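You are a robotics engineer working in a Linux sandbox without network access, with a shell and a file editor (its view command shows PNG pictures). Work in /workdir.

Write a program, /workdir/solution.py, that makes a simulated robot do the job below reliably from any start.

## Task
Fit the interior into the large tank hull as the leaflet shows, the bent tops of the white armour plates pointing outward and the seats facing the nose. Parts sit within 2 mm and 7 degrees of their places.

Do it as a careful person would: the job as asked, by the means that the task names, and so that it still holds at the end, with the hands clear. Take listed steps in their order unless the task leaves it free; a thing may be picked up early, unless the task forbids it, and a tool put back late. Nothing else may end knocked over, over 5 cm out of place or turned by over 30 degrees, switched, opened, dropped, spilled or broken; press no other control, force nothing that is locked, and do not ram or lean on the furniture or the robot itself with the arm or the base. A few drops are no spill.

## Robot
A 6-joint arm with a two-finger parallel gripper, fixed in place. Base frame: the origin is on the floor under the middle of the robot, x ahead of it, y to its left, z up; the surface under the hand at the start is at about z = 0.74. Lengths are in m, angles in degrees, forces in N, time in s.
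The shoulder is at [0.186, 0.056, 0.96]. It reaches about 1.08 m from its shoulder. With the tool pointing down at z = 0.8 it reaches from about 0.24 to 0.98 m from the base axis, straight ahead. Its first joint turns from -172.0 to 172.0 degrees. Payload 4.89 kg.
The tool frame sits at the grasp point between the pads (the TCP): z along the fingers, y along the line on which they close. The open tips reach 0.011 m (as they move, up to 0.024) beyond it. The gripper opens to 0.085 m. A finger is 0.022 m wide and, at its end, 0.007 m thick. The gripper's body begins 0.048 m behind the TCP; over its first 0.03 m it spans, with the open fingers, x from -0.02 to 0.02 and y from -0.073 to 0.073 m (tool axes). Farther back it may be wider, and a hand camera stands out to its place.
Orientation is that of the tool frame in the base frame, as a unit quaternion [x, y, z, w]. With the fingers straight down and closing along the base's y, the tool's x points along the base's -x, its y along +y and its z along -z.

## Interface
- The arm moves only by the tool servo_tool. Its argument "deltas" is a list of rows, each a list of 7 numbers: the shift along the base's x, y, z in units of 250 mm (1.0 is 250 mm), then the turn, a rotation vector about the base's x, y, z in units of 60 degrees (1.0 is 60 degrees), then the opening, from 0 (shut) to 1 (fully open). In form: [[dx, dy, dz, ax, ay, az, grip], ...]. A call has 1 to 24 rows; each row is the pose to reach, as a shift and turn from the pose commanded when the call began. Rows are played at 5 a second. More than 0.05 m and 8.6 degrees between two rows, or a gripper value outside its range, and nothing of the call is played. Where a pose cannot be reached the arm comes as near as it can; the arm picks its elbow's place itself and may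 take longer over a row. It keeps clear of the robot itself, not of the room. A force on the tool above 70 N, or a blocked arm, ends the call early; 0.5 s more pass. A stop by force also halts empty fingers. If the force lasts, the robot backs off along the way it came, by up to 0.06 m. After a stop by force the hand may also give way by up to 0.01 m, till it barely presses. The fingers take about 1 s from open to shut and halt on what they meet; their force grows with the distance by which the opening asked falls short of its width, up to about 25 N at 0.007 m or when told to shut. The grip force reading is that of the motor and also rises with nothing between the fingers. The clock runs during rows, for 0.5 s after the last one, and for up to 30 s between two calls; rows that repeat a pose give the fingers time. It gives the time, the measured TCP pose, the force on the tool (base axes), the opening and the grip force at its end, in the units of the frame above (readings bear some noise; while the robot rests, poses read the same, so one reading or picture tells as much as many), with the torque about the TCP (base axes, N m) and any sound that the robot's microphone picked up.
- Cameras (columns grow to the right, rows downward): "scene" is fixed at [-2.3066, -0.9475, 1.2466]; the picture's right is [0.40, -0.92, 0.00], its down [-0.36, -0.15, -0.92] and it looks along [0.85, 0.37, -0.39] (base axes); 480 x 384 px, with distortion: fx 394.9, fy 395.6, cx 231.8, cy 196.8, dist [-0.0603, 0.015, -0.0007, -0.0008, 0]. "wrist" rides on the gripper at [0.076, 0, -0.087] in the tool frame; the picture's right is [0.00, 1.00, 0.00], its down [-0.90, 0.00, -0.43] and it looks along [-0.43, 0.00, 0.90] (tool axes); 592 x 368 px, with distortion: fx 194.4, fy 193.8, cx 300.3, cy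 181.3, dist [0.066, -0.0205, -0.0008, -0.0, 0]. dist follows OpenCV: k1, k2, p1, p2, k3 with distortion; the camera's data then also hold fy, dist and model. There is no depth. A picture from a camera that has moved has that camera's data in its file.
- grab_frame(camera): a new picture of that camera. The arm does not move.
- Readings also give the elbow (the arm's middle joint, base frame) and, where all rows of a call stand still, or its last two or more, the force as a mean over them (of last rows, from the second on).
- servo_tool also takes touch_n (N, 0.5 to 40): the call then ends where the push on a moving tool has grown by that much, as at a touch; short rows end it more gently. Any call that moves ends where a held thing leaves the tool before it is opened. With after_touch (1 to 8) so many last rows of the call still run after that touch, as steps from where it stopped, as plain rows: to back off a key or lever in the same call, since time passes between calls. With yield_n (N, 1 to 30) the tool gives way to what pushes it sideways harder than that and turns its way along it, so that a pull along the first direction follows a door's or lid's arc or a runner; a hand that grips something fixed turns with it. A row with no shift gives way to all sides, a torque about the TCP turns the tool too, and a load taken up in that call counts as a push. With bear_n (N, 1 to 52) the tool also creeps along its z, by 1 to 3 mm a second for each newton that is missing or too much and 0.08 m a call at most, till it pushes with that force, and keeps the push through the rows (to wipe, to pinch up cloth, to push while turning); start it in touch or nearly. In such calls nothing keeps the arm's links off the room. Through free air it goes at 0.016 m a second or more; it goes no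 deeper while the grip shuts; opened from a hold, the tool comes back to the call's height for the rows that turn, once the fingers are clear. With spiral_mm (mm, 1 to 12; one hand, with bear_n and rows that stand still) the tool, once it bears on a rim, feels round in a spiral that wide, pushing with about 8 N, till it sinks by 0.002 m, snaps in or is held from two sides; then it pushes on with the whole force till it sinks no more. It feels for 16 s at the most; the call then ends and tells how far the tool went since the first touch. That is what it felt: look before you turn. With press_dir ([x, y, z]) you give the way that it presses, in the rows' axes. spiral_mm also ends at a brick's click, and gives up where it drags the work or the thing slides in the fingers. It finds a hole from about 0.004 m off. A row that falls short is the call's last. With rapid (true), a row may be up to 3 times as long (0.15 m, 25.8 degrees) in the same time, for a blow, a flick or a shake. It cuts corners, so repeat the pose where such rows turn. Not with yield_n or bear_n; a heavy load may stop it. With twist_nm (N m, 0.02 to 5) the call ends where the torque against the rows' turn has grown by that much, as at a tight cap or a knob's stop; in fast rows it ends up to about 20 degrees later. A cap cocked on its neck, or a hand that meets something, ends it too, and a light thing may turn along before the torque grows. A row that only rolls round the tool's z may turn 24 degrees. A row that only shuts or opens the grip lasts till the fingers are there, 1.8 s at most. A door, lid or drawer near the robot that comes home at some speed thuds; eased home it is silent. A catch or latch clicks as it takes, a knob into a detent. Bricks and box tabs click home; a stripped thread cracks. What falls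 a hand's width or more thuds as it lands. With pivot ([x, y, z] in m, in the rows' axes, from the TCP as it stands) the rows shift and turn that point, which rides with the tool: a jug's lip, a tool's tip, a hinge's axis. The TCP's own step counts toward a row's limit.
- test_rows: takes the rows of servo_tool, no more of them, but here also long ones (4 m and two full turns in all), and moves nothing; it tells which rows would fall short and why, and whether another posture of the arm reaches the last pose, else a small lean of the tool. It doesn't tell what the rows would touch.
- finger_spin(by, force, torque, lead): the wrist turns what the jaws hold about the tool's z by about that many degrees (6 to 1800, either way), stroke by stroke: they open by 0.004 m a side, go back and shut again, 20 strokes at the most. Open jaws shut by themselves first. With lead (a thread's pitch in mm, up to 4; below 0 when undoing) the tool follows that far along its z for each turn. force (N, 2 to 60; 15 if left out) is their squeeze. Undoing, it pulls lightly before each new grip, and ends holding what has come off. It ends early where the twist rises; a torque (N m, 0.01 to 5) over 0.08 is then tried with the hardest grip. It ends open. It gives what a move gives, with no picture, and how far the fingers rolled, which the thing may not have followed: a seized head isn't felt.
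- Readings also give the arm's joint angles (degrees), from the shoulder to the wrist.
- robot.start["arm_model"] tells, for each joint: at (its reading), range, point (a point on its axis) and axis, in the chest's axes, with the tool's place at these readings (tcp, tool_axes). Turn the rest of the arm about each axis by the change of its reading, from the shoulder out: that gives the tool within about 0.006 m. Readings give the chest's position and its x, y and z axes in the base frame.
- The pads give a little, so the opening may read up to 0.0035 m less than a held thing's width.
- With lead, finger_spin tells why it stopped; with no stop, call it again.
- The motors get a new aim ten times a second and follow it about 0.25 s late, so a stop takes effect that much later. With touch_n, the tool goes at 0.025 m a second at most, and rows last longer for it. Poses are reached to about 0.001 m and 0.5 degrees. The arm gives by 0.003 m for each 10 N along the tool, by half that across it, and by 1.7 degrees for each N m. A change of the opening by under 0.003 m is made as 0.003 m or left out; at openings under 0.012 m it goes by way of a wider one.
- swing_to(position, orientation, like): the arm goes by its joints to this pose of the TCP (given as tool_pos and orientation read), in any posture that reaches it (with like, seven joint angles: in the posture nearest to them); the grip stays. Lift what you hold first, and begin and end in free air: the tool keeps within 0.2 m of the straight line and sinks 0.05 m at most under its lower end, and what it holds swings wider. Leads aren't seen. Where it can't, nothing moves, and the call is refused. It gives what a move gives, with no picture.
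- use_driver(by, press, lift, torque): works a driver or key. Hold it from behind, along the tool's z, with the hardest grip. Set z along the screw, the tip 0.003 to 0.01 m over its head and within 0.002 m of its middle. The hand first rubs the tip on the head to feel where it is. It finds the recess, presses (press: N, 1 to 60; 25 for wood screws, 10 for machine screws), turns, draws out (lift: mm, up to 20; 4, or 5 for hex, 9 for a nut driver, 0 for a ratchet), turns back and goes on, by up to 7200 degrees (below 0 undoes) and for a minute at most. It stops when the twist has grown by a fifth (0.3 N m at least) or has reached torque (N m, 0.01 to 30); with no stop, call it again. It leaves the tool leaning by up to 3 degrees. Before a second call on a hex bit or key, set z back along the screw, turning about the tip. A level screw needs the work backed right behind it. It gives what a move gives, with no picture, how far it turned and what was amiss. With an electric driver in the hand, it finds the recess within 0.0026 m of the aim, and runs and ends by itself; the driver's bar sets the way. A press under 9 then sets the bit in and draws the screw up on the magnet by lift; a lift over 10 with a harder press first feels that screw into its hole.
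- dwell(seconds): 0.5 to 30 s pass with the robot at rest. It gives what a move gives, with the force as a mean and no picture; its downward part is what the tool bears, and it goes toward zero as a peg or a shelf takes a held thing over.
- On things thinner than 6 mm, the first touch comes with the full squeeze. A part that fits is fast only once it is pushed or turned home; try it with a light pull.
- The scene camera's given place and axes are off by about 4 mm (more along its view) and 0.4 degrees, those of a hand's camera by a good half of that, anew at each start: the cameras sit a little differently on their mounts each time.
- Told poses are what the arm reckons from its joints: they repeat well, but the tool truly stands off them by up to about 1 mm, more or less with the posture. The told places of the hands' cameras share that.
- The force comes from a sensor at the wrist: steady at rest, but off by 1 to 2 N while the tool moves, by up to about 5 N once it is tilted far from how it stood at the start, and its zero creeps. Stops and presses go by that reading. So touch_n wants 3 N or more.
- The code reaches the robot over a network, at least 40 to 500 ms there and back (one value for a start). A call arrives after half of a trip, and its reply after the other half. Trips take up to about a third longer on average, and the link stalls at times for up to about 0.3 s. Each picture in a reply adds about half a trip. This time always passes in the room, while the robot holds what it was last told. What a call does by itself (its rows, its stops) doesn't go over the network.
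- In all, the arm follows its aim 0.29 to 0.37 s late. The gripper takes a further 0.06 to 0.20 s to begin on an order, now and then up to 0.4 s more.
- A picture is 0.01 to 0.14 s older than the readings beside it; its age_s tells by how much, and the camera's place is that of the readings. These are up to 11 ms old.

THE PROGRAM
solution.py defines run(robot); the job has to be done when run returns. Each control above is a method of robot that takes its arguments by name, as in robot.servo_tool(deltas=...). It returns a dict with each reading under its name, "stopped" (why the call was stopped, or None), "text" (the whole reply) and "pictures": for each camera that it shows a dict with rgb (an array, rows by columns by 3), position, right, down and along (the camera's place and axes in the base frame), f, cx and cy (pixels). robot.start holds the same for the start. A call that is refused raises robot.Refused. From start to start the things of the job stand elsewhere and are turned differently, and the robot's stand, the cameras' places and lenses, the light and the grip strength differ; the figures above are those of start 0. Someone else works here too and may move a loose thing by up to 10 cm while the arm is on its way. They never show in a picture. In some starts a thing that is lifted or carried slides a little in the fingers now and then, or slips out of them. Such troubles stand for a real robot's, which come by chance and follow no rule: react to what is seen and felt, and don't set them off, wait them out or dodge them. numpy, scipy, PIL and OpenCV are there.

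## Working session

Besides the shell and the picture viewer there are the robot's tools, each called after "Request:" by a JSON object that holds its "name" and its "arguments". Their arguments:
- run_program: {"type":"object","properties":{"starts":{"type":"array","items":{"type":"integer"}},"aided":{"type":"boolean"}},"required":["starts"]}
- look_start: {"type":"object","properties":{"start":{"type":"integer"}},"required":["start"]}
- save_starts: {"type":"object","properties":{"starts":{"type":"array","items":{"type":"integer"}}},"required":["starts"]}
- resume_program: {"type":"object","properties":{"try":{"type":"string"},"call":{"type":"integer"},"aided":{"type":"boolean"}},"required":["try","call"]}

Start 0 reads:
time_s: 0.0
tool_pos: [0.3532, -0.3301, 1.0618]
orientation: [0.0, 1.0, 0.0, 0.0]
force: [0.0, 0.0, 0.0]
torque: [0.0, 0.0, 0.0]
opening: 0.0851
grip_force: 0.1
joint angles: [-66.0, -8.6, 0.0, 109.8, 101.2, 90.0, -66.0]
elbow: [0.041, 0.0609, 1.3802]
chest position: [-0.0, -0.0002, 0.96]
chest axes: [[1.0, 0.0, 0.0], [0.0, 1.0, 0.0], [0.0, 0.0, 1.0]]
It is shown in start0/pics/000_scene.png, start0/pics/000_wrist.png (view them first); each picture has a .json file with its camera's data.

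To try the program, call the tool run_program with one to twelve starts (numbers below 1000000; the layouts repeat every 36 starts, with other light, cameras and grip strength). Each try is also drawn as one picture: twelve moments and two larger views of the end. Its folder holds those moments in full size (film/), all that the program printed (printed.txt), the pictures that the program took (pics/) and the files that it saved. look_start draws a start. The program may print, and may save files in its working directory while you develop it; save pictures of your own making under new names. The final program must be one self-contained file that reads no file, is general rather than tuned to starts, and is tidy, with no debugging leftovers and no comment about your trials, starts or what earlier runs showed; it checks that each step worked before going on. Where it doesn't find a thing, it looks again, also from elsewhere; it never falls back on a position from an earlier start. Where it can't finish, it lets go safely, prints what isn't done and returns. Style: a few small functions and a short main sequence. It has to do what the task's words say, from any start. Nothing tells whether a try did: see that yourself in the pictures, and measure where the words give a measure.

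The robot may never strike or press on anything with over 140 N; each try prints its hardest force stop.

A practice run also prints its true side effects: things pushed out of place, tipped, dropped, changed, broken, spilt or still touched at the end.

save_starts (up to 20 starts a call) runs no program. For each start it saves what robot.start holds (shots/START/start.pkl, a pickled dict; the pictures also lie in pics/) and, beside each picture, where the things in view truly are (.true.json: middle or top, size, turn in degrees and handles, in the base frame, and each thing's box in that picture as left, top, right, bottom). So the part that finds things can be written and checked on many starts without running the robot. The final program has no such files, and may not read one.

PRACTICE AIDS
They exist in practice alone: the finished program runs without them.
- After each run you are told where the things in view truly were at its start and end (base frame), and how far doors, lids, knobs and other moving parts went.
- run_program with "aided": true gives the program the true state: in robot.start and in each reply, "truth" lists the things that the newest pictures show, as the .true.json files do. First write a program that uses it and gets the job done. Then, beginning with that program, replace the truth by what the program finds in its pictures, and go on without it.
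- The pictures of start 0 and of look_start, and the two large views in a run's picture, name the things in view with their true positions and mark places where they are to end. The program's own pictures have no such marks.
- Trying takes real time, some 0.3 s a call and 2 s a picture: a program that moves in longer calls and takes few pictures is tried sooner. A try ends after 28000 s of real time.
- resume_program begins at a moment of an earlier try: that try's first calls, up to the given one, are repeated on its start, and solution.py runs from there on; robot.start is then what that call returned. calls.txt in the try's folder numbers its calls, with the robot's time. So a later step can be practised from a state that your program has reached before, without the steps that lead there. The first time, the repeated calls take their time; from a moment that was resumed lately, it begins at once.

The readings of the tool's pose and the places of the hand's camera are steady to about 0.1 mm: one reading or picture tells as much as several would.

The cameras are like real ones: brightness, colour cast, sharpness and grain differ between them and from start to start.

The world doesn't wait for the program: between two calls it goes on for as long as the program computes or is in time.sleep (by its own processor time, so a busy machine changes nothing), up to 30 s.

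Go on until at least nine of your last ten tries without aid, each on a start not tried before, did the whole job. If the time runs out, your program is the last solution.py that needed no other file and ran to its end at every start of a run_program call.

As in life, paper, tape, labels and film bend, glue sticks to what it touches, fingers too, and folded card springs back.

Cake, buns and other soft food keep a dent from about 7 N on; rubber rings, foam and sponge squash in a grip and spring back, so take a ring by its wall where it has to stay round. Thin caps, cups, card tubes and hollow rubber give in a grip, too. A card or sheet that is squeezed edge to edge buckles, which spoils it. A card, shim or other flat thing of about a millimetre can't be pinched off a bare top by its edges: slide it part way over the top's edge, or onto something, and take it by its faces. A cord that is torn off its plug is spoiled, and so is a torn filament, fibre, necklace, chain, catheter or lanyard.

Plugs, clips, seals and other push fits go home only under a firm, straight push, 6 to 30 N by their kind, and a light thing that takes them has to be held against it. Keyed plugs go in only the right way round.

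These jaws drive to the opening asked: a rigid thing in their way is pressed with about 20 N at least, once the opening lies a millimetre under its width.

```bash
cd /workdir; ls -laR . | head -50; cat start0/pics/*.json; nproc; free -g; python3 -c "import numpy, scipy, cv2, PIL; print(numpy.__version__, scipy.__version__, cv2.__version__, PIL.__version__)"; python3 --version
```

```text
.:
total 16
drwxr-xr-x  4 agent agent 4096 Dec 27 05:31 .
drwxr-xr-x 22 root  root  4096 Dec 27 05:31 ..
drwxr-xr-x  2 agent agent 4096 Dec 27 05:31 pics
drwxr-xr-x  3 agent agent 4096 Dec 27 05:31 start0

./pics:
total 8
drwxr-xr-x 2 agent agent 4096 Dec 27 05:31 .
drwxr-xr-x 4 agent agent 4096 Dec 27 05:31 ..

./start0:
total 12
drwxr-xr-x 3 agent agent 4096 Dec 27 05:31 .
drwxr-xr-x 4 agent agent 4096 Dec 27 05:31 ..
drwxr-xr-x 2 agent agent 4096 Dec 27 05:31 pics

./start0/pics:
total 632
drwxr-xr-x 2 agent agent   4096 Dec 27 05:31 .
drwxr-xr-x 3 agent agent   4096 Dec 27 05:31 ..
-rw-r--r-- 1 agent agent    277 Jan  1  1970 000_scene.json
-rw-r--r-- 1 agent agent 276560 Jan  1  1970 000_scene.png
-rw-r--r-- 1 agent agent    272 Jan  1  1970 000_wrist.json
-rw-r--r-- 1 agent agent 350199 Jan  1  1970 000_wrist.png
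{"position": [-2.3066, -0.9475, 1.2466], "right": [0.398, -0.9174, 0.0], "down": [-0.3552, -0.1541, -0.922], "along": [0.8458, 0.3669, -0.3872], "f": 394.9, "cx": 231.8, "cy": 196.8, "fy": 395.6, "dist": [-0.0603, 0.015, -0.0007, -0.0008, 0], "model": "radial", "age_s": 0.052}{"position": [0.278, -0.3302, 1.1479], "right": [0.0024, 1.0, 0.0004], "down": [0.9028, -0.0023, 0.4302], "along": [0.4302, -0.0007, -0.9028], "f": 194.4, "cx": 300.3, "cy": 181.3, "fy": 193.8, "dist": [0.066, -0.0205, -0.0008, -0.0, 0], "model": "radial", "age_s": 0.027}2
               total        used        free      shared  buff/cache   available
Mem:               3           0           3           0           0           3
Swap:              0           0           0
2.3.5 1.16.1 4.12.0 12.3.0
Python 3.13.15
```

View /workdir/start0/pics/000_scene.png

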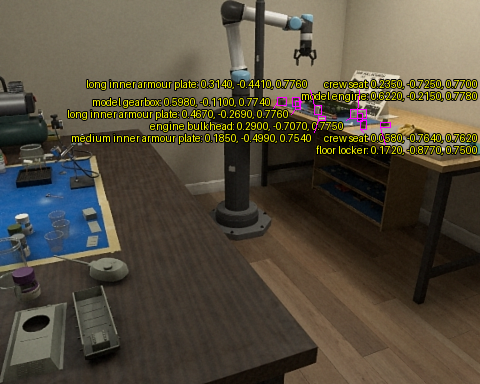

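View /workdir/start0/pics/000_wrist.png

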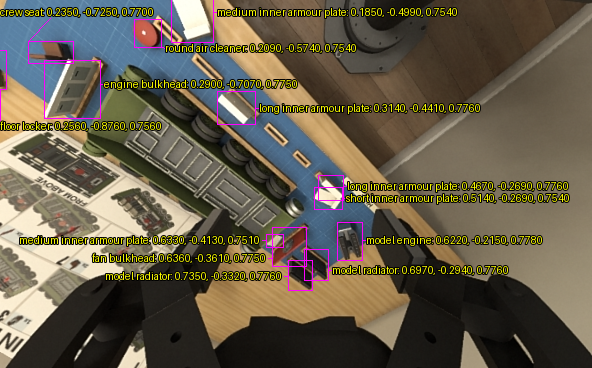

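Request:
{"name": "save_starts", "arguments": {"starts": [0,1,2,3,4,5,6,7,8,9,10,11,12,13,14,15,16,17,18,19]}}

```text
shots/0: start.pkl, pics/000_scene.true.json, pics/000_wrist.true.json
shots/1: start.pkl, pics/000_scene.true.json, pics/000_wrist.true.json
shots/2: start.pkl, pics/000_scene.true.json, pics/000_wrist.true.json
shots/3: start.pkl, pics/000_scene.true.json, pics/000_wrist.true.json
shots/4: start.pkl, pics/000_scene.true.json, pics/000_wrist.true.json
shots/5: start.pkl, pics/000_scene.true.json, pics/000_wrist.true.json
shots/6: start.pkl, pics/000_scene.true.json, pics/000_wrist.true.json
shots/7: start.pkl, pics/000_scene.true.json, pics/000_wrist.true.json
shots/8: start.pkl, pics/000_scene.true.json, pics/000_wrist.true.json
shots/9: start.pkl, pics/000_scene.true.json, pics/000_wrist.true.json
shots/10: start.pkl, pics/000_scene.true.json, pics/000_wrist.true.json
shots/11: start.pkl, pics/000_scene.true.json, pics/000_wrist.true.json
shots/12: start.pkl, pics/000_scene.true.json, pics/000_wrist.true.json
shots/13: start.pkl, pics/000_scene.true.json, pics/000_wrist.true.json
shots/14: start.pkl, pics/000_scene.true.json, pics/000_wrist.true.json
shots/15: start.pkl, pics/000_scene.true.json, pics/000_wrist.true.json
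shots/16: start.pkl, pics/000_scene.true.json, pics/000_wrist.true.json
shots/17: start.pkl, pics/000_scene.true.json, pics/000_wrist.true.json
shots/18: start.pkl, pics/000_scene.true.json, pics/000_wrist.true.json
shots/19: start.pkl, pics/000_scene.true.json, pics/000_wrist.true.json
```

Request:
{"name": "look_start", "arguments": {"start": 1}}

```text
time_s: 0.0
tool_pos: [0.0317, -0.5591, 1.0475]
orientation: [0.0, 1.0, 0.001, 0.0]
force: [0.0, 0.0, 0.0]
torque: [0.0, 0.0, 0.0]
opening: 0.085
grip_force: 0.2
joint angles: [-106.8, 8.5, 0.0, 94.9, 103.3, 90.0, -106.7]
elbow: [0.049, -0.0621, 1.3801]
chest position: [0.0, -0.0, 0.96]
chest axes: [[1.0, 0.0, 0.0], [0.0, 1.0, 0.0], [0.0, 0.0, 1.0]]
pictures: runs/002_start1/pics/000_scene.png, runs/002_start1/pics/000_wrist.png
```

```bash
cd /workdir; ls -R shots/0 runs; python3 -c "
import json
for n in ['scene','wrist']:
    d=json.load(open('shots/0/pics/000_%s.true.json'%n))
    print(type(d))
    if isinstance(d,dict):
        for k,v in d.items():
            if isinstance(v,list):
                for x in v: print(k,x)
            else: print(k,v)
    else:
        for x in d: print(x)
import pickle
s=pickle.load(open('shots/0/start.pkl','rb'))
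for k,v in s.items():
    if k!='pictures': print(k,v)
print({k:{kk:(vv if kk!='rgb' else vv.shape) for kk,vv in v.items()} for k,v in s['pictures'].items()})
"
```

```text
runs:
002_start1

runs/002_start1:
pics

runs/002_start1/pics:
000_scene.json
000_scene.png
000_wrist.json
000_wrist.png

shots/0:
pics
start.pkl

shots/0/pics:
000_scene.json
000_scene.png
000_scene.true.json
000_wrist.json
000_wrist.png
000_wrist.true.json
<class 'dict'>
time_s 0.0
things {'name': 'model gearbox', 'centre': [0.598, -0.11, 0.774], 'size': [0.034, 0.092, 0.052], 'yaw': 137.0, 'tilt': 0, 'foot_top_z': [0.748, 0.8], 'box': [277, 97, 286, 105]}
things {'name': 'model engine', 'centre': [0.622, -0.215, 0.778], 'size': [0.08, 0.046, 0.061], 'yaw': 18.0, 'tilt': 0, 'foot_top_z': [0.748, 0.809], 'box': [292, 97, 299, 106]}
things {'name': 'round air cleaner', 'centre': [0.209, -0.574, 0.754], 'size': [0.034, 0.034, 0.013], 'yaw': -161.0, 'tilt': 0, 'foot_top_z': [0.748, 0.761]}
things {'name': 'fan bulkhead', 'centre': [0.636, -0.361, 0.775], 'size': [0.009, 0.112, 0.054], 'yaw': -135.0, 'tilt': 0, 'foot_top_z': [0.748, 0.802]}
things {'name': 'engine bulkhead', 'centre': [0.29, -0.707, 0.775], 'size': [0.004, 0.112, 0.054], 'yaw': -135.0, 'tilt': 0, 'foot_top_z': [0.748, 0.802], 'box': [350, 109, 366, 118]}
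things {'name': 'model radiator', 'centre': [0.697, -0.294, 0.776], 'size': [0.076, 0.01, 0.056], 'yaw': -135.0, 'tilt': 0, 'foot_top_z': [0.748, 0.803]}
things {'name': 'floor locker', 'centre': [0.256, -0.876, 0.756], 'size': [0.022, 0.056, 0.021], 'yaw': 82.0, 'tilt': 11, 'foot_top_z': [0.74, 0.772]}
things {'name': 'crew seat', 'centre': [0.058, -0.764, 0.762], 'size': [0.026, 0.026, 0.044], 'yaw': 178.0, 'tilt': 0, 'foot_top_z': [0.74, 0.784], 'box': [360, 120, 366, 129]}
things {'name': 'long inner armour plate', 'centre': [0.467, -0.269, 0.776], 'size': [0.052, 0.013, 0.056], 'yaw': 45.0, 'tilt': 4, 'foot_top_z': [0.747, 0.804], 'box': [295, 101, 300, 109]}
things {'name': 'medium inner armour plate', 'centre': [0.185, -0.499, 0.754], 'size': [0.04, 0.013, 0.056], 'yaw': 104.0, 'tilt': 90, 'foot_top_z': [0.748, 0.761], 'box': [318, 116, 325, 120]}
things {'name': 'short inner armour plate', 'centre': [0.514, -0.269, 0.754], 'size': [0.03, 0.013, 0.056], 'yaw': 153.0, 'tilt': 90, 'foot_top_z': [0.748, 0.761]}
things {'name': 'model radiator', 'centre': [0.735, -0.332, 0.776], 'size': [0.076, 0.01, 0.056], 'yaw': -135.0, 'tilt': 0, 'foot_top_z': [0.748, 0.803]}
things {'name': 'floor locker', 'centre': [0.172, -0.877, 0.75], 'size': [0.022, 0.056, 0.021], 'yaw': 58.0, 'tilt': 0, 'foot_top_z': [0.74, 0.761], 'box': [380, 122, 390, 127]}
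things {'name': 'crew seat', 'centre': [0.235, -0.725, 0.77], 'size': [0.026, 0.026, 0.044], 'yaw': 176.0, 'tilt': 0, 'foot_top_z': [0.748, 0.792], 'box': [357, 113, 362, 121]}
things {'name': 'long inner armour plate', 'centre': [0.314, -0.441, 0.776], 'size': [0.052, 0.013, 0.056], 'yaw': -135.0, 'tilt': 4, 'foot_top_z': [0.747, 0.804], 'box': [314, 105, 321, 114]}
things {'name': 'medium inner armour plate', 'centre': [0.633, -0.413, 0.751], 'size': [0.04, 0.013, 0.056], 'yaw': 148.0, 'tilt': 78, 'foot_top_z': [0.739, 0.763]}
<class 'dict'>
time_s 0.0
things {'name': 'model gearbox', 'centre': [0.598, -0.11, 0.774], 'size': [0.034, 0.092, 0.052], 'yaw': 137.0, 'tilt': 0, 'foot_top_z': [0.748, 0.8]}
things {'name': 'model engine', 'centre': [0.622, -0.215, 0.778], 'size': [0.08, 0.046, 0.061], 'yaw': 18.0, 'tilt': 0, 'foot_top_z': [0.748, 0.809], 'box': [337, 222, 362, 260]}
things {'name': 'round air cleaner', 'centre': [0.209, -0.574, 0.754], 'size': [0.034, 0.034, 0.013], 'yaw': -161.0, 'tilt': 0, 'foot_top_z': [0.748, 0.761], 'box': [134, 19, 161, 47]}
things {'name': 'fan bulkhead', 'centre': [0.636, -0.361, 0.775], 'size': [0.009, 0.112, 0.054], 'yaw': -135.0, 'tilt': 0, 'foot_top_z': [0.748, 0.802], 'box': [272, 227, 306, 266]}
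things {'name': 'engine bulkhead', 'centre': [0.29, -0.707, 0.775], 'size': [0.004, 0.112, 0.054], 'yaw': -135.0, 'tilt': 0, 'foot_top_z': [0.748, 0.802], 'box': [44, 60, 100, 118]}
things {'name': 'model radiator', 'centre': [0.697, -0.294, 0.776], 'size': [0.076, 0.01, 0.056], 'yaw': -135.0, 'tilt': 0, 'foot_top_z': [0.748, 0.803], 'box': [304, 249, 328, 280]}
things {'name': 'floor locker', 'centre': [0.256, -0.876, 0.756], 'size': [0.022, 0.056, 0.021], 'yaw': 82.0, 'tilt': 11, 'foot_top_z': [0.74, 0.772], 'box': [-17, 50, 6, 89]}
things {'name': 'crew seat', 'centre': [0.058, -0.764, 0.762], 'size': [0.026, 0.026, 0.044], 'yaw': 178.0, 'tilt': 0, 'foot_top_z': [0.74, 0.784]}
things {'name': 'long inner armour plate', 'centre': [0.467, -0.269, 0.776], 'size': [0.052, 0.013, 0.056], 'yaw': 45.0, 'tilt': 4, 'foot_top_z': [0.747, 0.804], 'box': [318, 175, 343, 200]}
things {'name': 'medium inner armour plate', 'centre': [0.185, -0.499, 0.754], 'size': [0.04, 0.013, 0.056], 'yaw': 104.0, 'tilt': 90, 'foot_top_z': [0.748, 0.761], 'box': [171, -13, 213, 42]}
things {'name': 'short inner armour plate', 'centre': [0.514, -0.269, 0.754], 'size': [0.03, 0.013, 0.056], 'yaw': 153.0, 'tilt': 90, 'foot_top_z': [0.748, 0.761], 'box': [314, 187, 342, 209]}
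things {'name': 'model radiator', 'centre': [0.735, -0.332, 0.776], 'size': [0.076, 0.01, 0.056], 'yaw': -135.0, 'tilt': 0, 'foot_top_z': [0.748, 0.803], 'box': [288, 260, 312, 290]}
things {'name': 'floor locker', 'centre': [0.172, -0.877, 0.75], 'size': [0.022, 0.056, 0.021], 'yaw': 58.0, 'tilt': 0, 'foot_top_z': [0.74, 0.761]}
things {'name': 'crew seat', 'centre': [0.235, -0.725, 0.77], 'size': [0.026, 0.026, 0.044], 'yaw': 176.0, 'tilt': 0, 'foot_top_z': [0.748, 0.792], 'box': [28, 41, 73, 63]}
things {'name': 'long inner armour plate', 'centre': [0.314, -0.441, 0.776], 'size': [0.052, 0.013, 0.056], 'yaw': -135.0, 'tilt': 4, 'foot_top_z': [0.747, 0.804], 'box': [217, 91, 255, 124]}
things {'name': 'medium inner armour plate', 'centre': [0.633, -0.413, 0.751], 'size': [0.04, 0.013, 0.056], 'yaw': 148.0, 'tilt': 78, 'foot_top_z': [0.739, 0.763], 'box': [266, 234, 283, 247]}
stopped None
text time_s: 0.0
tool_pos: [0.3532, -0.3301, 1.0618]
orientation: [0.0, 1.0, 0.0, 0.0]
force: [0.0, 0.0, 0.0]
torque: [0.0, 0.0, 0.0]
opening: 0.0851
grip_force: 0.1
joint angles: [-66.0, -8.6, 0.0, 109.8, 101.2, 90.0, -66.0]
elbow: [0.041, 0.0609, 1.3802]
chest position: [-0.0, -0.0002, 0.96]
chest axes: [[1.0, 0.0, 0.0], [0.0, 1.0, 0.0], [0.0, 0.0, 1.0]]
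time_s 0.0
tool_pos [0.3532, -0.3301, 1.0618]
orientation [0.0, 1.0, 0.0, 0.0]
force [0.0, 0.0, 0.0]
torque [0.0, 0.0, 0.0]
opening 0.0851
grip_force 0.1
joint angles [-66.0, -8.6, 0.0, 109.8, 101.2, 90.0, -66.0]
elbow [0.041, 0.0609, 1.3802]
chest position [-0.0, -0.0002, 0.96]
chest axes [[1.0, 0.0, 0.0], [0.0, 1.0, 0.0], [0.0, 0.0, 1.0]]
arm_model {'at': [-66.02, -8.6, 0.0, 109.83, 101.22, 90.01, -66.01], 'range': [[-170.0, 170.0], [-95.0, 112.0], [0.0, 0.0], [2.0, 164.0], [-66.0, 273.0], [-170.0, 170.0], [-175.0, 175.0]], 'point': [[0.06, 0.0, 0.0], [0.1861, 0.0561, 0.0], [0.1861, 0.0561, 0.0], [0.0406, 0.0609, 0.4202], [0.1968, -0.2904, 0.3439], [0.3129, -0.2388, 0.3439], [0.3535, -0.3302, 0.2439]], 'axis': [[0.0, 0.0, 1.0], [0.9137, 0.4064, 0.0], [0.0, 0.0, 0.0], [0.9137, 0.4064, 0.0], [-0.9137, -0.4064, 0.0], [-0.4064, 0.9137, 0.0001], [-0.0002, 0.0001, -1.0]], 'slides': [False, False, False, False, False, False, False], 'tcp': [0.3534, -0.3302, 0.1018], 'tool_axes': [[-1.0, 0.0002, 0.0002], [0.0002, 1.0, 0.0001], [-0.0002, 0.0001, -1.0]]}
{'scene': {'position': array([-2.3066, -0.9475,  1.2466]), 'right': array([ 0.398 , -0.9174,  0.    ]), 'down': array([-0.3552, -0.1541, -0.922 ]), 'along': array([ 0.8458,  0.3669, -0.3872]), 'f': 394.9, 'cx': 231.8, 'cy': 196.8, 'fy': 395.6, 'dist': array([-0.0603,  0.015 , -0.0007, -0.0008,  0.    ]), 'model': 'radial', 'age_s': 0.052, 'rgb': (384, 480, 3)}, 'wrist': {'position': array([ 0.278 , -0.3302,  1.1479]), 'right': array([2.4e-03, 1.0e+00, 4.0e-04]), 'down': array([ 0.9028, -0.0023,  0.4302]), 'along': array([ 4.302e-01, -7.000e-04, -9.028e-01]), 'f': 194.4, 'cx': 300.3, 'cy': 181.3, 'fy': 193.8, 'dist': array([ 0.066 , -0.0205, -0.0008, -0.    ,  0.    ]), 'model': 'radial', 'age_s': 0.027, 'rgb': (368, 592, 3)}}
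```

View /workdir/runs/002_start1/pics/000_wrist.png

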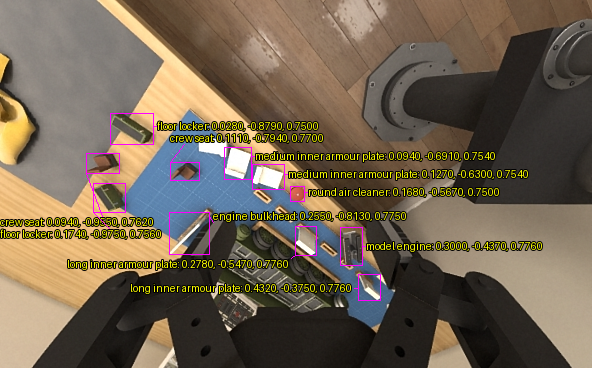

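View /workdir/runs/002_start1/pics/000_scene.png

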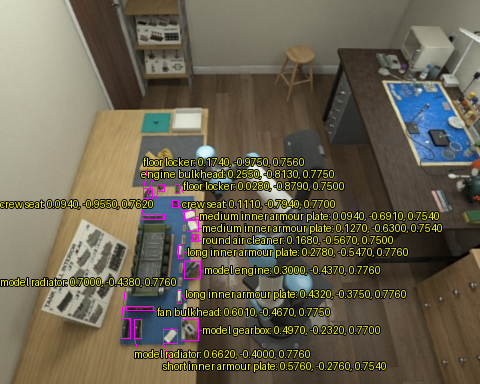

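```bash
cd /workdir; mkdir -p v; python3 -c "
import cv2, numpy as np
for n in ['wrist','scene']:
    ims=[cv2.imread('shots/%d/pics/000_%s.png'%(i,n)) for i in range(20)]
    for k in range(0,20,6):
        s=ims[k:k+6]
        while len(s)<6: s.append(s[0]*0)
        cv2.imwrite('v/%s_%d.png'%(n,k),np.vstack([np.hstack(s[:3]),np.hstack(s[3:])]))
im=cv2.imread('shots/0/pics/000_wrist.png')
cv2.imwrite('v/a.png',cv2.resize(im[:300,:420],None,fx=4,fy=4,interpolation=cv2.INTER_CUBIC))
"
```

```text
(no output)
```

View /workdir/v/a.png

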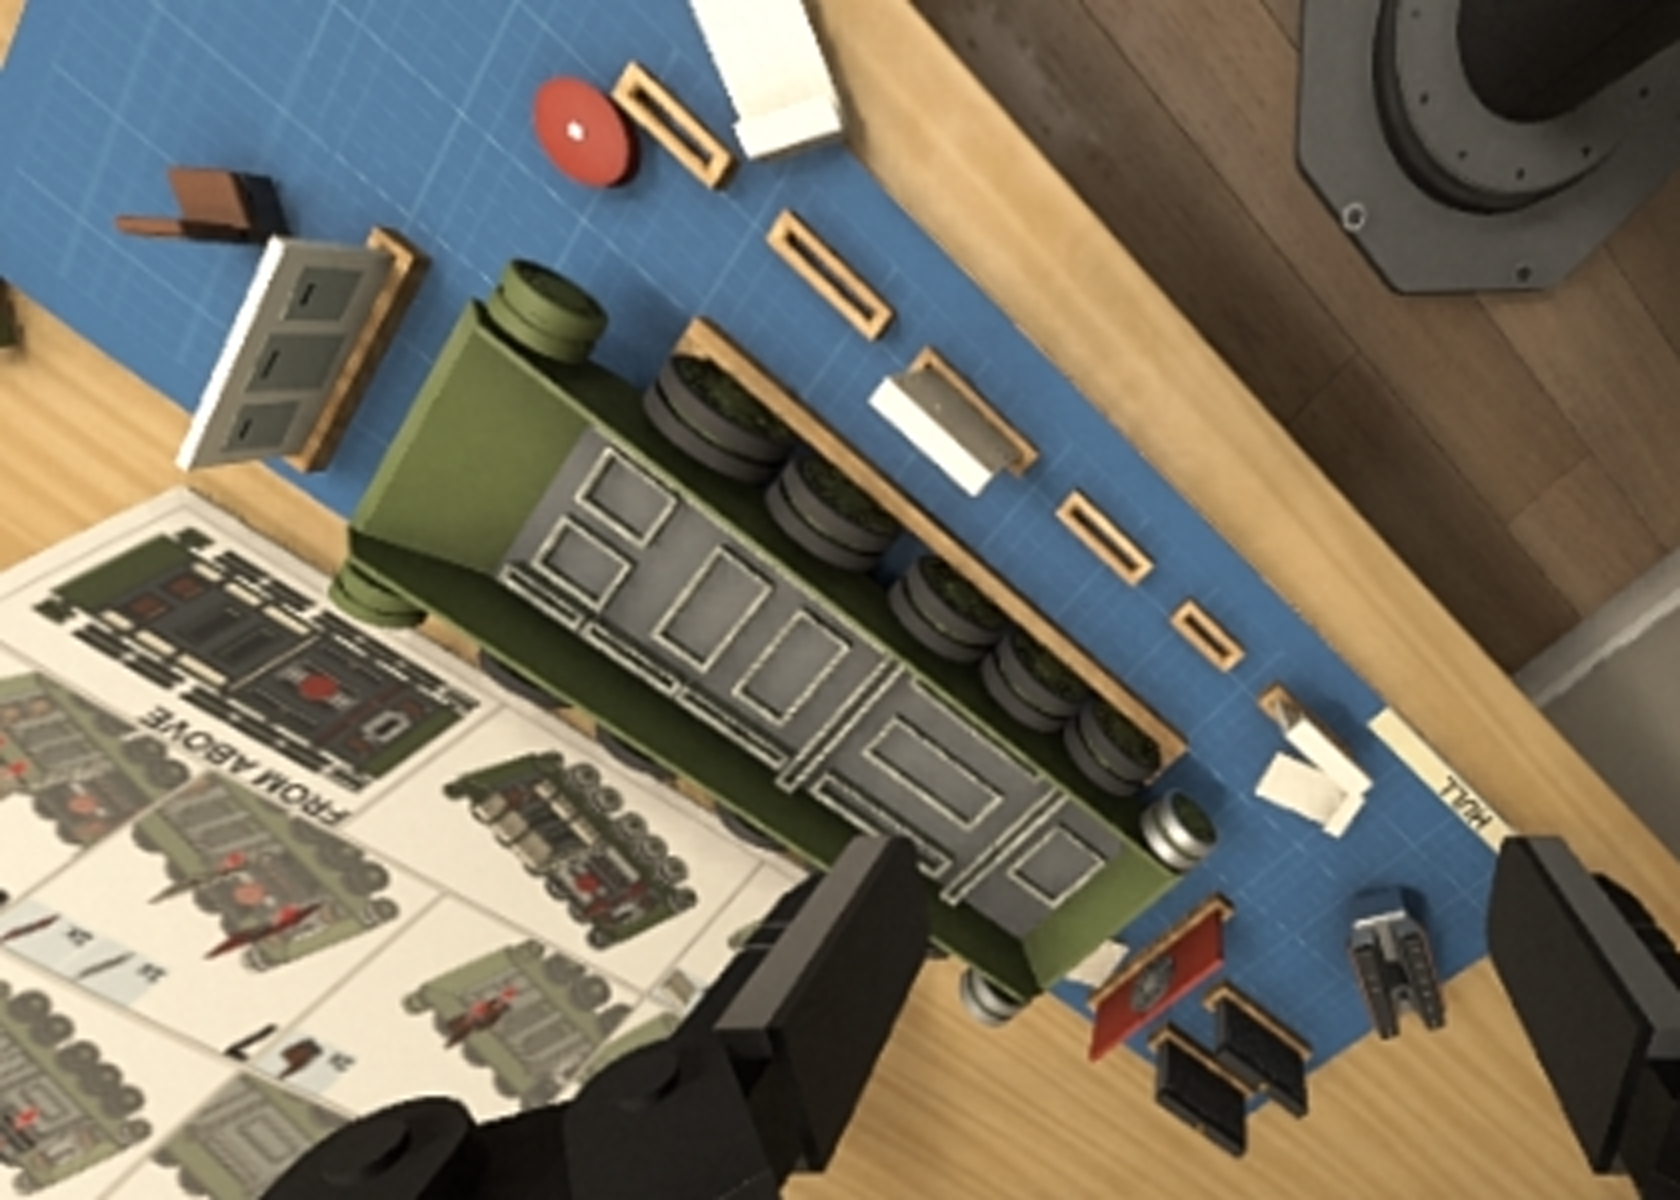

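View /workdir/v/wrist_0.png

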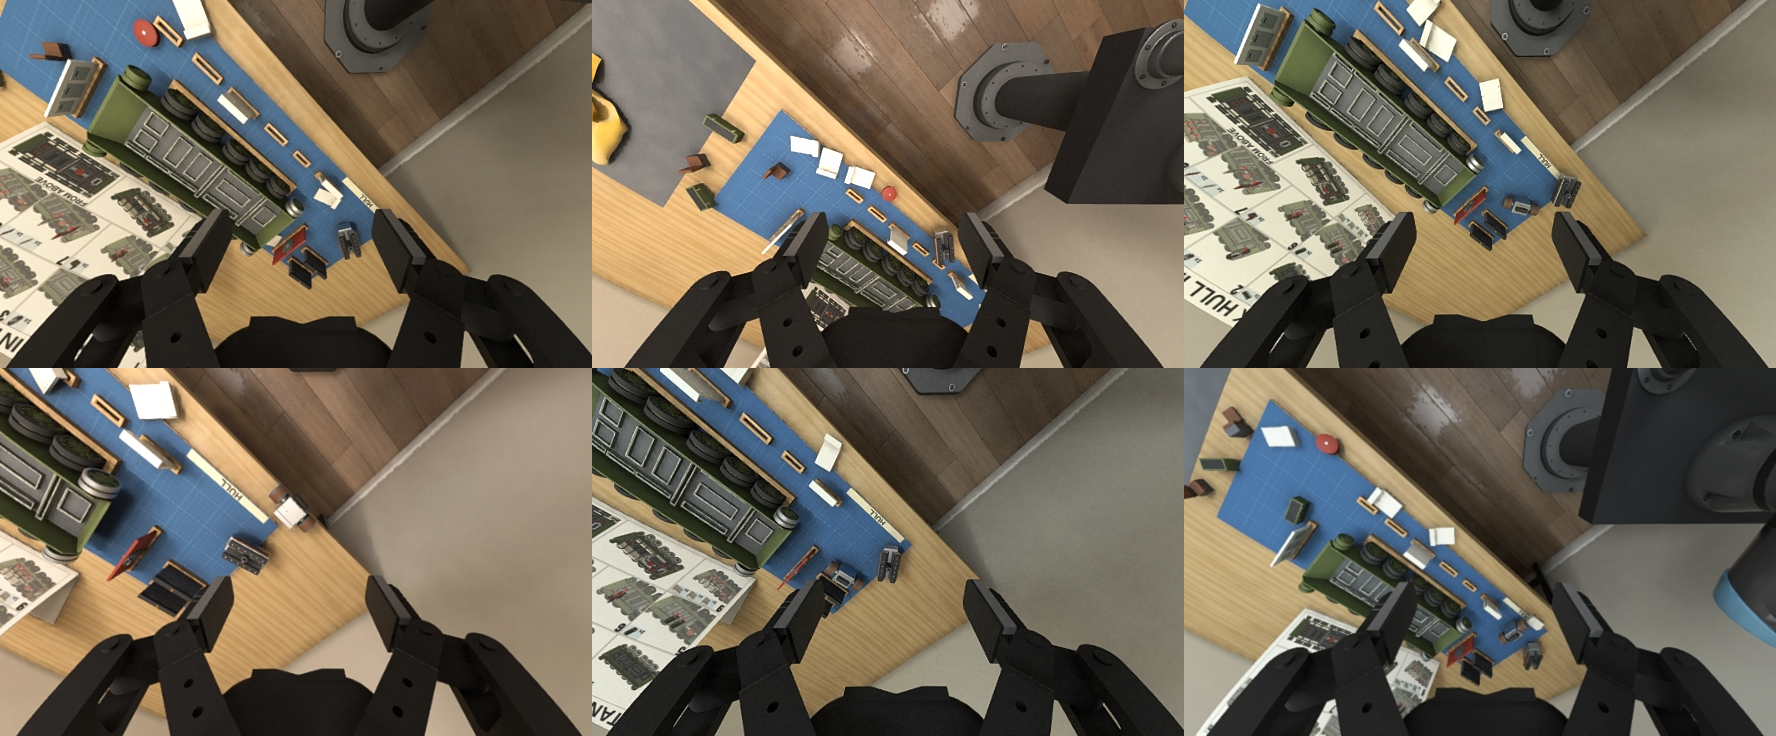

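View /workdir/v/scene_0.png

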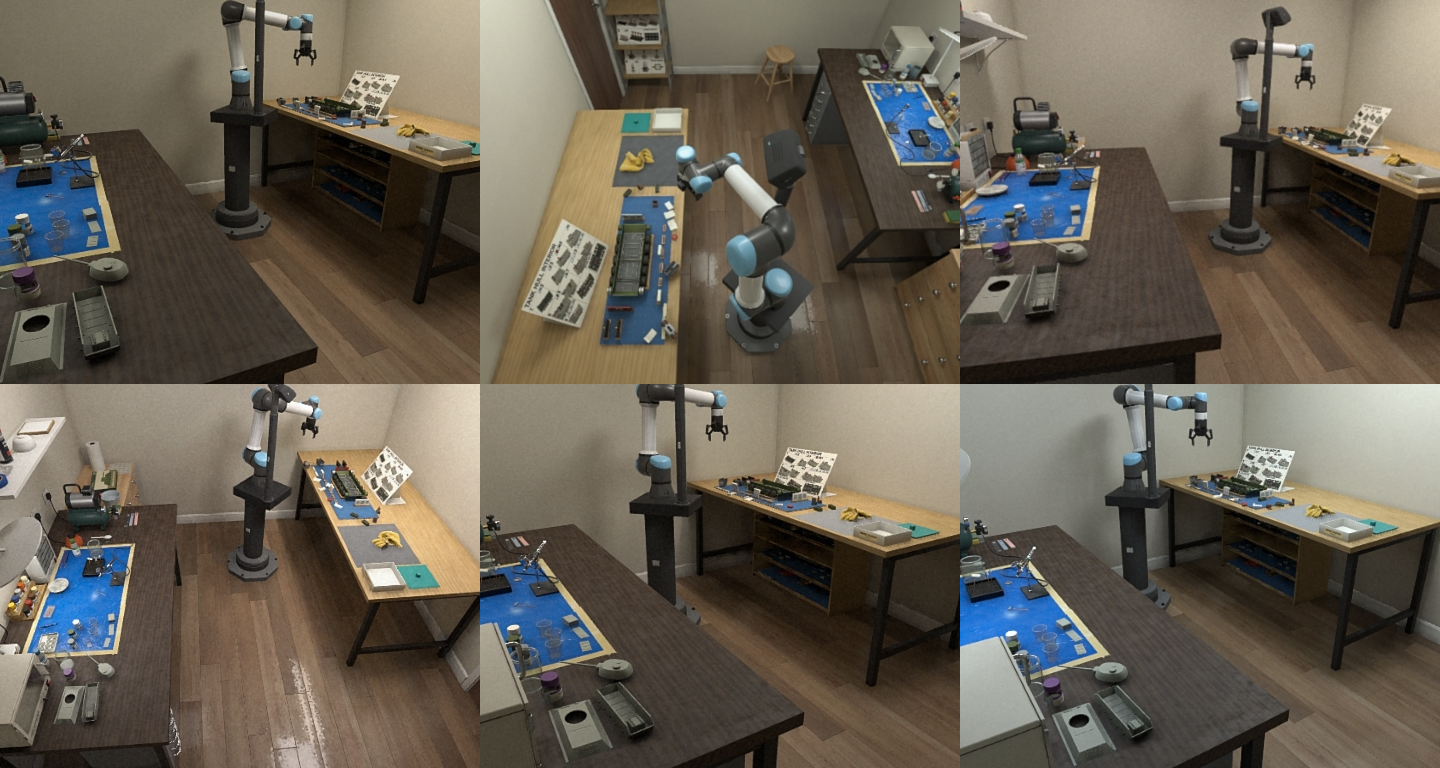

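Request:
{"name": "save_starts", "arguments": {"starts": [20,21,22,23,24,25,26,27,28,29,30,31,32,33,34,35]}}

```text
shots/20: start.pkl, pics/000_scene.true.json, pics/000_wrist.true.json
shots/21: start.pkl, pics/000_scene.true.json, pics/000_wrist.true.json
shots/22: start.pkl, pics/000_scene.true.json, pics/000_wrist.true.json
shots/23: start.pkl, pics/000_scene.true.json, pics/000_wrist.true.json
shots/24: start.pkl, pics/000_scene.true.json, pics/000_wrist.true.json
shots/25: start.pkl, pics/000_scene.true.json, pics/000_wrist.true.json
shots/26: start.pkl, pics/000_scene.true.json, pics/000_wrist.true.json
shots/27: start.pkl, pics/000_scene.true.json, pics/000_wrist.true.json
shots/28: start.pkl, pics/000_scene.true.json, pics/000_wrist.true.json
shots/29: start.pkl, pics/000_scene.true.json, pics/000_wrist.true.json
shots/30: start.pkl, pics/000_scene.true.json, pics/000_wrist.true.json
shots/31: start.pkl, pics/000_scene.true.json, pics/000_wrist.true.json
shots/32: start.pkl, pics/000_scene.true.json, pics/000_wrist.true.json
shots/33: start.pkl, pics/000_scene.true.json, pics/000_wrist.true.json
shots/34: start.pkl, pics/000_scene.true.json, pics/000_wrist.true.json
shots/35: start.pkl, pics/000_scene.true.json, pics/000_wrist.true.json
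```

```bash
cd /workdir; python3 -c "
import json,pickle
for i in range(1,5):
    d=json.load(open('shots/%d/pics/000_wrist.true.json'%i))
    s=pickle.load(open('shots/%d/start.pkl'%i,'rb'))
    print(i,s['tool_pos'],s['orientation'],s['chest position'],s['chest axes'], d.keys())
    for x in d['things']: print('  ',x['name'][:14],x['centre'],x['size'],x['yaw'],x['tilt'],x['foot_top_z'], [k for k in x if k not in ('name','centre','size','yaw','tilt','foot_top_z','box')])
"
```

```text
1 [0.0317, -0.5591, 1.0475] [0.0, 1.0, 0.001, 0.0] [0.0, -0.0, 0.96] [[1.0, 0.0, 0.0], [0.0, 1.0, 0.0], [0.0, 0.0, 1.0]] dict_keys(['time_s', 'things'])
   model gearbox [0.497, -0.232, 0.77] [0.034, 0.092, 0.052] 0.0 12 [0.736, 0.805] []
   model engine [0.3, -0.437, 0.776] [0.08, 0.046, 0.061] -172.0 13 [0.737, 0.816] []
   round air clea [0.168, -0.567, 0.75] [0.034, 0.034, 0.013] 126.0 16 [0.739, 0.762] []
   fan bulkhead [0.601, -0.467, 0.775] [0.009, 0.112, 0.054] -135.0 0 [0.748, 0.802] []
   engine bulkhea [0.255, -0.813, 0.775] [0.004, 0.112, 0.054] -135.0 0 [0.748, 0.802] []
   model radiator [0.662, -0.4, 0.776] [0.076, 0.01, 0.056] -135.0 0 [0.748, 0.803] []
   floor locker [0.028, -0.879, 0.75] [0.022, 0.056, 0.021] -40.0 0 [0.74, 0.761] []
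   crew seat [0.094, -0.955, 0.762] [0.026, 0.026, 0.044] -173.0 0 [0.74, 0.784] []
   long inner arm [0.432, -0.375, 0.776] [0.052, 0.013, 0.056] 45.0 4 [0.747, 0.804] []
   medium inner a [0.094, -0.691, 0.754] [0.04, 0.013, 0.056] 69.0 90 [0.748, 0.761] []
   short inner ar [0.576, -0.276, 0.754] [0.03, 0.013, 0.056] 98.0 90 [0.748, 0.761] []
   model radiator [0.7, -0.438, 0.776] [0.076, 0.01, 0.056] -135.0 0 [0.748, 0.803] []
   floor locker [0.174, -0.975, 0.756] [0.022, 0.056, 0.021] 112.0 11 [0.74, 0.772] []
   crew seat [0.111, -0.794, 0.77] [0.026, 0.026, 0.044] 44.0 0 [0.748, 0.792] []
   long inner arm [0.278, -0.547, 0.776] [0.052, 0.013, 0.056] -135.0 4 [0.747, 0.804] []
   medium inner a [0.127, -0.63, 0.754] [0.04, 0.013, 0.056] -21.0 90 [0.748, 0.761] []
2 [0.4381, -0.2522, 1.1148] [0.0, 1.0, 0.0, 0.0] [0.0001, 0.0, 0.9599] [[1.0, -0.0002, 0.0], [0.0002, 1.0, 0.0], [0.0, 0.0, 1.0]] dict_keys(['time_s', 'things'])
   model gearbox [0.636, -0.161, 0.774] [0.034, 0.092, 0.052] -17.0 0 [0.748, 0.8] []
   model engine [0.591, -0.057, 0.778] [0.08, 0.046, 0.061] -10.0 0 [0.748, 0.809] []
   fan bulkhead [0.636, -0.29, 0.775] [0.009, 0.112, 0.054] -135.0 0 [0.748, 0.802] []
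   engine bulkhea [0.29, -0.636, 0.775] [0.004, 0.112, 0.054] -135.0 0 [0.748, 0.802] []
   model radiator [0.697, -0.224, 0.776] [0.076, 0.01, 0.056] -135.0 0 [0.748, 0.803] []
   floor locker [0.06, -0.708, 0.75] [0.022, 0.056, 0.021] -135.0 0 [0.74, 0.761] []
   crew seat [0.125, -0.772, 0.762] [0.026, 0.026, 0.044] -130.0 0 [0.74, 0.784] []
   long inner arm [0.467, -0.199, 0.776] [0.052, 0.013, 0.056] 45.0 4 [0.747, 0.804] []
   medium inner a [0.378, -0.237, 0.751] [0.04, 0.013, 0.056] -79.0 78 [0.739, 0.763] []
   short inner ar [0.236, -0.357, 0.752] [0.03, 0.013, 0.056] -139.0 100 [0.74, 0.763] []
   model radiator [0.735, -0.262, 0.776] [0.076, 0.01, 0.056] -135.0 0 [0.748, 0.803] []
   floor locker [0.138, -0.684, 0.758] [0.022, 0.056, 0.021] 169.0 0 [0.748, 0.769] []
   crew seat [0.163, -0.602, 0.77] [0.026, 0.026, 0.044] -92.0 0 [0.748, 0.792] []
   long inner arm [0.313, -0.37, 0.776] [0.052, 0.013, 0.056] -135.0 4 [0.747, 0.804] []
   medium inner a [0.288, -0.337, 0.754] [0.04, 0.013, 0.056] -29.0 90 [0.748, 0.761] []
   large tank hul [0.445, -0.446, 0.783] [0.38, 0.178, 0.07] -135.0 0 [0.748, 0.818] []
3 [0.6179, -0.0559, 1.0124] [0.0, 1.0, 0.0, 0.0] [0.0, 0.0, 0.9598] [[1.0, 0.0, 0.0], [0.0, 1.0, 0.0], [0.0, 0.0, 1.0]] dict_keys(['time_s', 'things'])
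   model gearbox [0.627, -0.07, 0.757] [0.034, 0.092, 0.052] 117.0 90 [0.74, 0.774] []
   model engine [0.705, -0.155, 0.778] [0.08, 0.046, 0.061] 56.0 0 [0.748, 0.809] []
   fan bulkhead [0.707, -0.361, 0.775] [0.009, 0.112, 0.054] -135.0 0 [0.748, 0.802] []
   engine bulkhea [0.361, -0.707, 0.775] [0.004, 0.112, 0.054] -135.0 0 [0.748, 0.802] []
   model radiator [0.768, -0.294, 0.776] [0.076, 0.01, 0.056] -135.0 0 [0.748, 0.803] []
   floor locker [0.177, -0.826, 0.75] [0.022, 0.056, 0.021] 157.0 0 [0.74, 0.761] []
   crew seat [0.362, -0.842, 0.765] [0.026, 0.026, 0.044] -43.0 23 [0.74, 0.79] []
   long inner arm [0.538, -0.269, 0.776] [0.052, 0.013, 0.056] 45.0 5 [0.747, 0.804] []
   medium inner a [0.474, -0.263, 0.752] [0.04, 0.013, 0.056] -176.0 97 [0.74, 0.764] []
   model radiator [0.806, -0.332, 0.776] [0.076, 0.01, 0.056] -135.0 0 [0.748, 0.803] []
   floor locker [0.199, -0.727, 0.758] [0.022, 0.056, 0.021] 2.0 0 [0.748, 0.769] []
   crew seat [0.244, -0.865, 0.762] [0.026, 0.026, 0.044] 23.0 0 [0.74, 0.784] []
   long inner arm [0.384, -0.441, 0.776] [0.052, 0.013, 0.056] -135.0 4 [0.747, 0.804] []
   medium inner a [0.439, -0.395, 0.757] [0.04, 0.013, 0.056] 15.0 66 [0.739, 0.774] []
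   short inner ar [0.241, -0.581, 0.754] [0.03, 0.013, 0.056] -177.0 90 [0.748, 0.761] []
4 [0.5486, -0.2139, 1.0787] [0.0, 1.0, -0.001, 0.0] [0.0001, 0.0, 0.9601] [[1.0, -0.0002, 0.0], [0.0002, 1.0, 0.0], [0.0, 0.0, 1.0]] dict_keys(['time_s', 'things'])
   model gearbox [0.73, -0.327, 0.774] [0.034, 0.092, 0.052] 141.0 0 [0.748, 0.8] []
   model engine [0.696, -0.223, 0.778] [0.08, 0.046, 0.061] 171.0 0 [0.748, 0.809] []
   fan bulkhead [0.707, -0.431, 0.775] [0.009, 0.112, 0.054] -135.0 0 [0.748, 0.802] []
   engine bulkhea [0.36, -0.778, 0.775] [0.004, 0.112, 0.054] -135.0 0 [0.748, 0.802] []
   model radiator [0.768, -0.365, 0.776] [0.076, 0.01, 0.056] -135.0 0 [0.748, 0.803] []
   floor locker [0.186, -0.898, 0.75] [0.022, 0.056, 0.021] -49.0 0 [0.74, 0.761] []
   crew seat [0.294, -0.87, 0.77] [0.026, 0.026, 0.044] -17.0 0 [0.748, 0.792] []
   long inner arm [0.538, -0.34, 0.776] [0.052, 0.013, 0.056] 45.0 5 [0.747, 0.804] []
   medium inner a [0.221, -0.671, 0.754] [0.04, 0.013, 0.056] -89.0 90 [0.748, 0.761] []
   short inner ar [0.471, -0.334, 0.752] [0.03, 0.013, 0.056] -122.0 100 [0.74, 0.764] []
   model radiator [0.806, -0.403, 0.776] [0.076, 0.01, 0.056] -135.0 0 [0.748, 0.803] []
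   floor locker [0.256, -0.974, 0.75] [0.022, 0.056, 0.021] -63.0 0 [0.74, 0.761] []
   crew seat [0.346, -0.9, 0.77] [0.026, 0.026, 0.044] -80.0 0 [0.748, 0.792] []
   long inner arm [0.384, -0.512, 0.776] [0.052, 0.013, 0.056] -135.0 4 [0.747, 0.804] []
   medium inner a [0.344, -0.465, 0.752] [0.04, 0.013, 0.056] 138.0 91 [0.74, 0.763] []
   short inner ar [0.314, -0.603, 0.761] [0.03, 0.013, 0.056] 59.0 103 [0.748, 0.774] []
```

```bash
cd /workdir; cat > solution.py <<'EOF'
import pickle
import numpy as np
from scipy.spatial.transform import Rotation as Rot

def run(robot):
    log=[]
    def pose(r):
        return np.array(r['tool_pos']), Rot.from_quat(r['orientation'])
    r=robot.start
    print(r.get('truth'))
    def look(yaw,tilt):
        return Rot.from_euler('z',yaw,degrees=True)*Rot.from_euler('y',-tilt,degrees=True)*Rot.from_quat([0,1,0,0])
    u=np.array([1,1,0])/2**.5; v=np.array([1,-1,0])/2**.5
    for a,b,z,yaw,tilt in [(0,0.45,1.05,-45,0),(0,0.55,1.0,-45,10),(-0.05,0.62,0.98,-45,20),(0.1,0.62,0.98,-45,20),(0,0.62,0.92,-45,-25)]:
        p=a*u+b*v+np.array([0,0,z])
        try:
            r=robot.swing_to(position=p.tolist(),orientation=look(yaw,tilt).as_quat().tolist())
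        except robot.Refused as e:
            print('refused',e); continue
        print(r['text'])
        r=robot.grab_frame(camera='wrist')
        log.append(r)
    print(r['text'])
    print(r.get('truth'))
    pickle.dump(log,open('log.pkl','wb'))
EOF
```

```text
(no output)
```

Request:
{"name": "run_program", "arguments": {"starts": [0], "aided": true}}

```text
start 0: the program ran to its end; ended at 9 s after 10 calls; force stops 0; side effects: none; picture: runs/004_start0/film.png
truly, at the start (base frame, m): model gearbox middle [0.598, -0.11, 0.774], turned 137.0 degrees; model engine middle [0.622, -0.215, 0.778], turned 18.0 degrees; round air cleaner middle [0.209, -0.574, 0.754], turned -161.0 degrees; fan bulkhead middle [0.636, -0.361, 0.775], turned -135.0 degrees; engine bulkhead middle [0.29, -0.707, 0.775], turned -135.0 degrees; model radiator middle [0.697, -0.294, 0.776], turned -135.0 degrees; floor locker middle [0.256, -0.876, 0.756], turned 82.0 degrees; crew seat middle [0.058, -0.764, 0.762], turned 178.0 degrees; long inner armour plate middle [0.467, -0.269, 0.776], turned 45.0 degrees; medium inner armour plate middle [0.185, -0.499, 0.754], turned 104.0 degrees; short inner armour plate middle [0.514, -0.269, 0.754], turned 153.0 degrees; model radiator middle [0.735, -0.332, 0.776], turned -135.0 degrees; floor locker middle [0.172, -0.877, 0.75], turned 58.0 degrees; crew seat middle [0.235, -0.725, 0.77], turned 176.0 degrees; long inner armour plate middle [0.314, -0.441, 0.776], turned -135.0 degrees; medium inner armour plate middle [0.633, -0.413, 0.751], turned 148.0 degrees
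truly, at the end (base frame, m): model gearbox middle [0.598, -0.11, 0.774], turned 137.0 degrees; model engine middle [0.622, -0.215, 0.778], turned 18.0 degrees; round air cleaner middle [0.209, -0.574, 0.754], turned -161.0 degrees; fan bulkhead middle [0.636, -0.361, 0.775], turned -135.0 degrees; engine bulkhead middle [0.29, -0.707, 0.775], turned -135.0 degrees; model radiator middle [0.697, -0.294, 0.776], turned -135.0 degrees; floor locker middle [0.256, -0.876, 0.756], turned 82.0 degrees; crew seat middle [0.058, -0.764, 0.762], turned 178.0 degrees; long inner armour plate middle [0.467, -0.269, 0.776], turned 45.0 degrees; medium inner armour plate middle [0.185, -0.499, 0.754], turned 104.0 degrees; short inner armour plate middle [0.514, -0.269, 0.754], turned 153.0 degrees; model radiator middle [0.735, -0.332, 0.776], turned -135.0 degrees; floor locker middle [0.172, -0.877, 0.75], turned 58.0 degrees; crew seat middle [0.235, -0.725, 0.77], turned 176.0 degrees; long inner armour plate middle [0.314, -0.441, 0.776], turned -135.0 degrees; short inner armour plate middle [0.076, -0.675, 0.754], turned 9.0 degrees
osition: [-0.0, -0.0003, 0.96]
chest axes: [[1.0, -0.0001, 0.0], [0.0001, 1.0, 0.0], [0.0, 0.0, 1.0]]
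taken
[{'name': 'model gearbox', 'centre': [0.598, -0.11, 0.774], 'size': [0.034, 0.092, 0.052], 'yaw': 137.0, 'tilt': 0, 'foot_top_z': [0.748, 0.8]}, {'name': 'model engine', 'centre': [0.622, -0.215, 0.778], 'size': [0.08, 0.046, 0.061], 'yaw': 18.0, 'tilt': 0, 'foot_top_z': [0.748, 0.809]}, {'name': 'round air cleaner', 'centre': [0.209, -0.574, 0.754], 'size': [0.034, 0.034, 0.013], 'yaw': -161.0, 'tilt': 0, 'foot_top_z': [0.748, 0.761]}, {'name': 'fan bulkhead', 'centre': [0.636, -0.361, 0.775], 'size': [0.009, 0.112, 0.054], 'yaw': -135.0, 'tilt': 0, 'foot_top_z': [0.748, 0.802]}, {'name': 'engine bulkhead', 'centre': [0.29, -0.707, 0.775], 'size': [0.004, 0.112, 0.054], 'yaw': -135.0, 'tilt': 0, 'foot_top_z': [0.748, 0.802]}, {'name': 'model radiator', 'centre': [0.697, -0.294, 0.776], 'size': [0.076, 0.01, 0.056], 'yaw': -135.0, 'tilt': 0, 'foot_top_z': [0.748, 0.803]}, {'name': 'floor locker', 'centre': [0.256, -0.876, 0.756], 'size': [0.022, 0.056, 0.021], 'yaw': 82.0, 'tilt': 11, 'foot_top_z': [0.74, 0.772]}, {'name': 'crew seat', 'centre': [0.058, -0.764, 0.762], 'size': [0.026, 0.026, 0.044], 'yaw': 178.0, 'tilt': 0, 'foot_top_z': [0.74, 0.784]}, {'name': 'long inner armour plate', 'centre': [0.467, -0.269, 0.776], 'size': [0.052, 0.013, 0.056], 'yaw': 45.0, 'tilt': 4, 'foot_top_z': [0.747, 0.804]}, {'name': 'medium inner armour plate', 'centre': [0.185, -0.499, 0.754], 'size': [0.04, 0.013, 0.056], 'yaw': 104.0, 'tilt': 90, 'foot_top_z': [0.748, 0.761]}, {'name': 'short inner armour plate', 'centre': [0.514, -0.269, 0.754], 'size': [0.03, 0.013, 0.056], 'yaw': 153.0, 'tilt': 90, 'foot_top_z': [0.748, 0.761]}, {'name': 'model radiator', 'centre': [0.735, -0.332, 0.776], 'size': [0.076, 0.01, 0.056], 'yaw': -135.0, 'tilt': 0, 'foot_top_z': [0.748, 0.803]}, {'name':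 'floor locker', 'centre': [0.172, -0.877, 0.75], 'size': [0.022, 0.056, 0.021], 'yaw': 58.0, 'tilt': 0, 'foot_top_z': [0.74, 0.761]}, {'name': 'crew seat', 'centre': [0.235, -0.725, 0.77], 'size': [0.026, 0.026, 0.044], 'yaw': 176.0, 'tilt': 0, 'foot_top_z': [0.748, 0.792]}, {'name': 'long inner armour plate', 'centre': [0.314, -0.441, 0.776], 'size': [0.052, 0.013, 0.056], 'yaw': -135.0, 'tilt': 4, 'foot_top_z': [0.747, 0.804]}, {'name': 'short inner armour plate', 'centre': [0.076, -0.675, 0.754], 'size': [0.03, 0.013, 0.056], 'yaw': 9.0, 'tilt': 90, 'foot_top_z': [0.748, 0.761]}]
```

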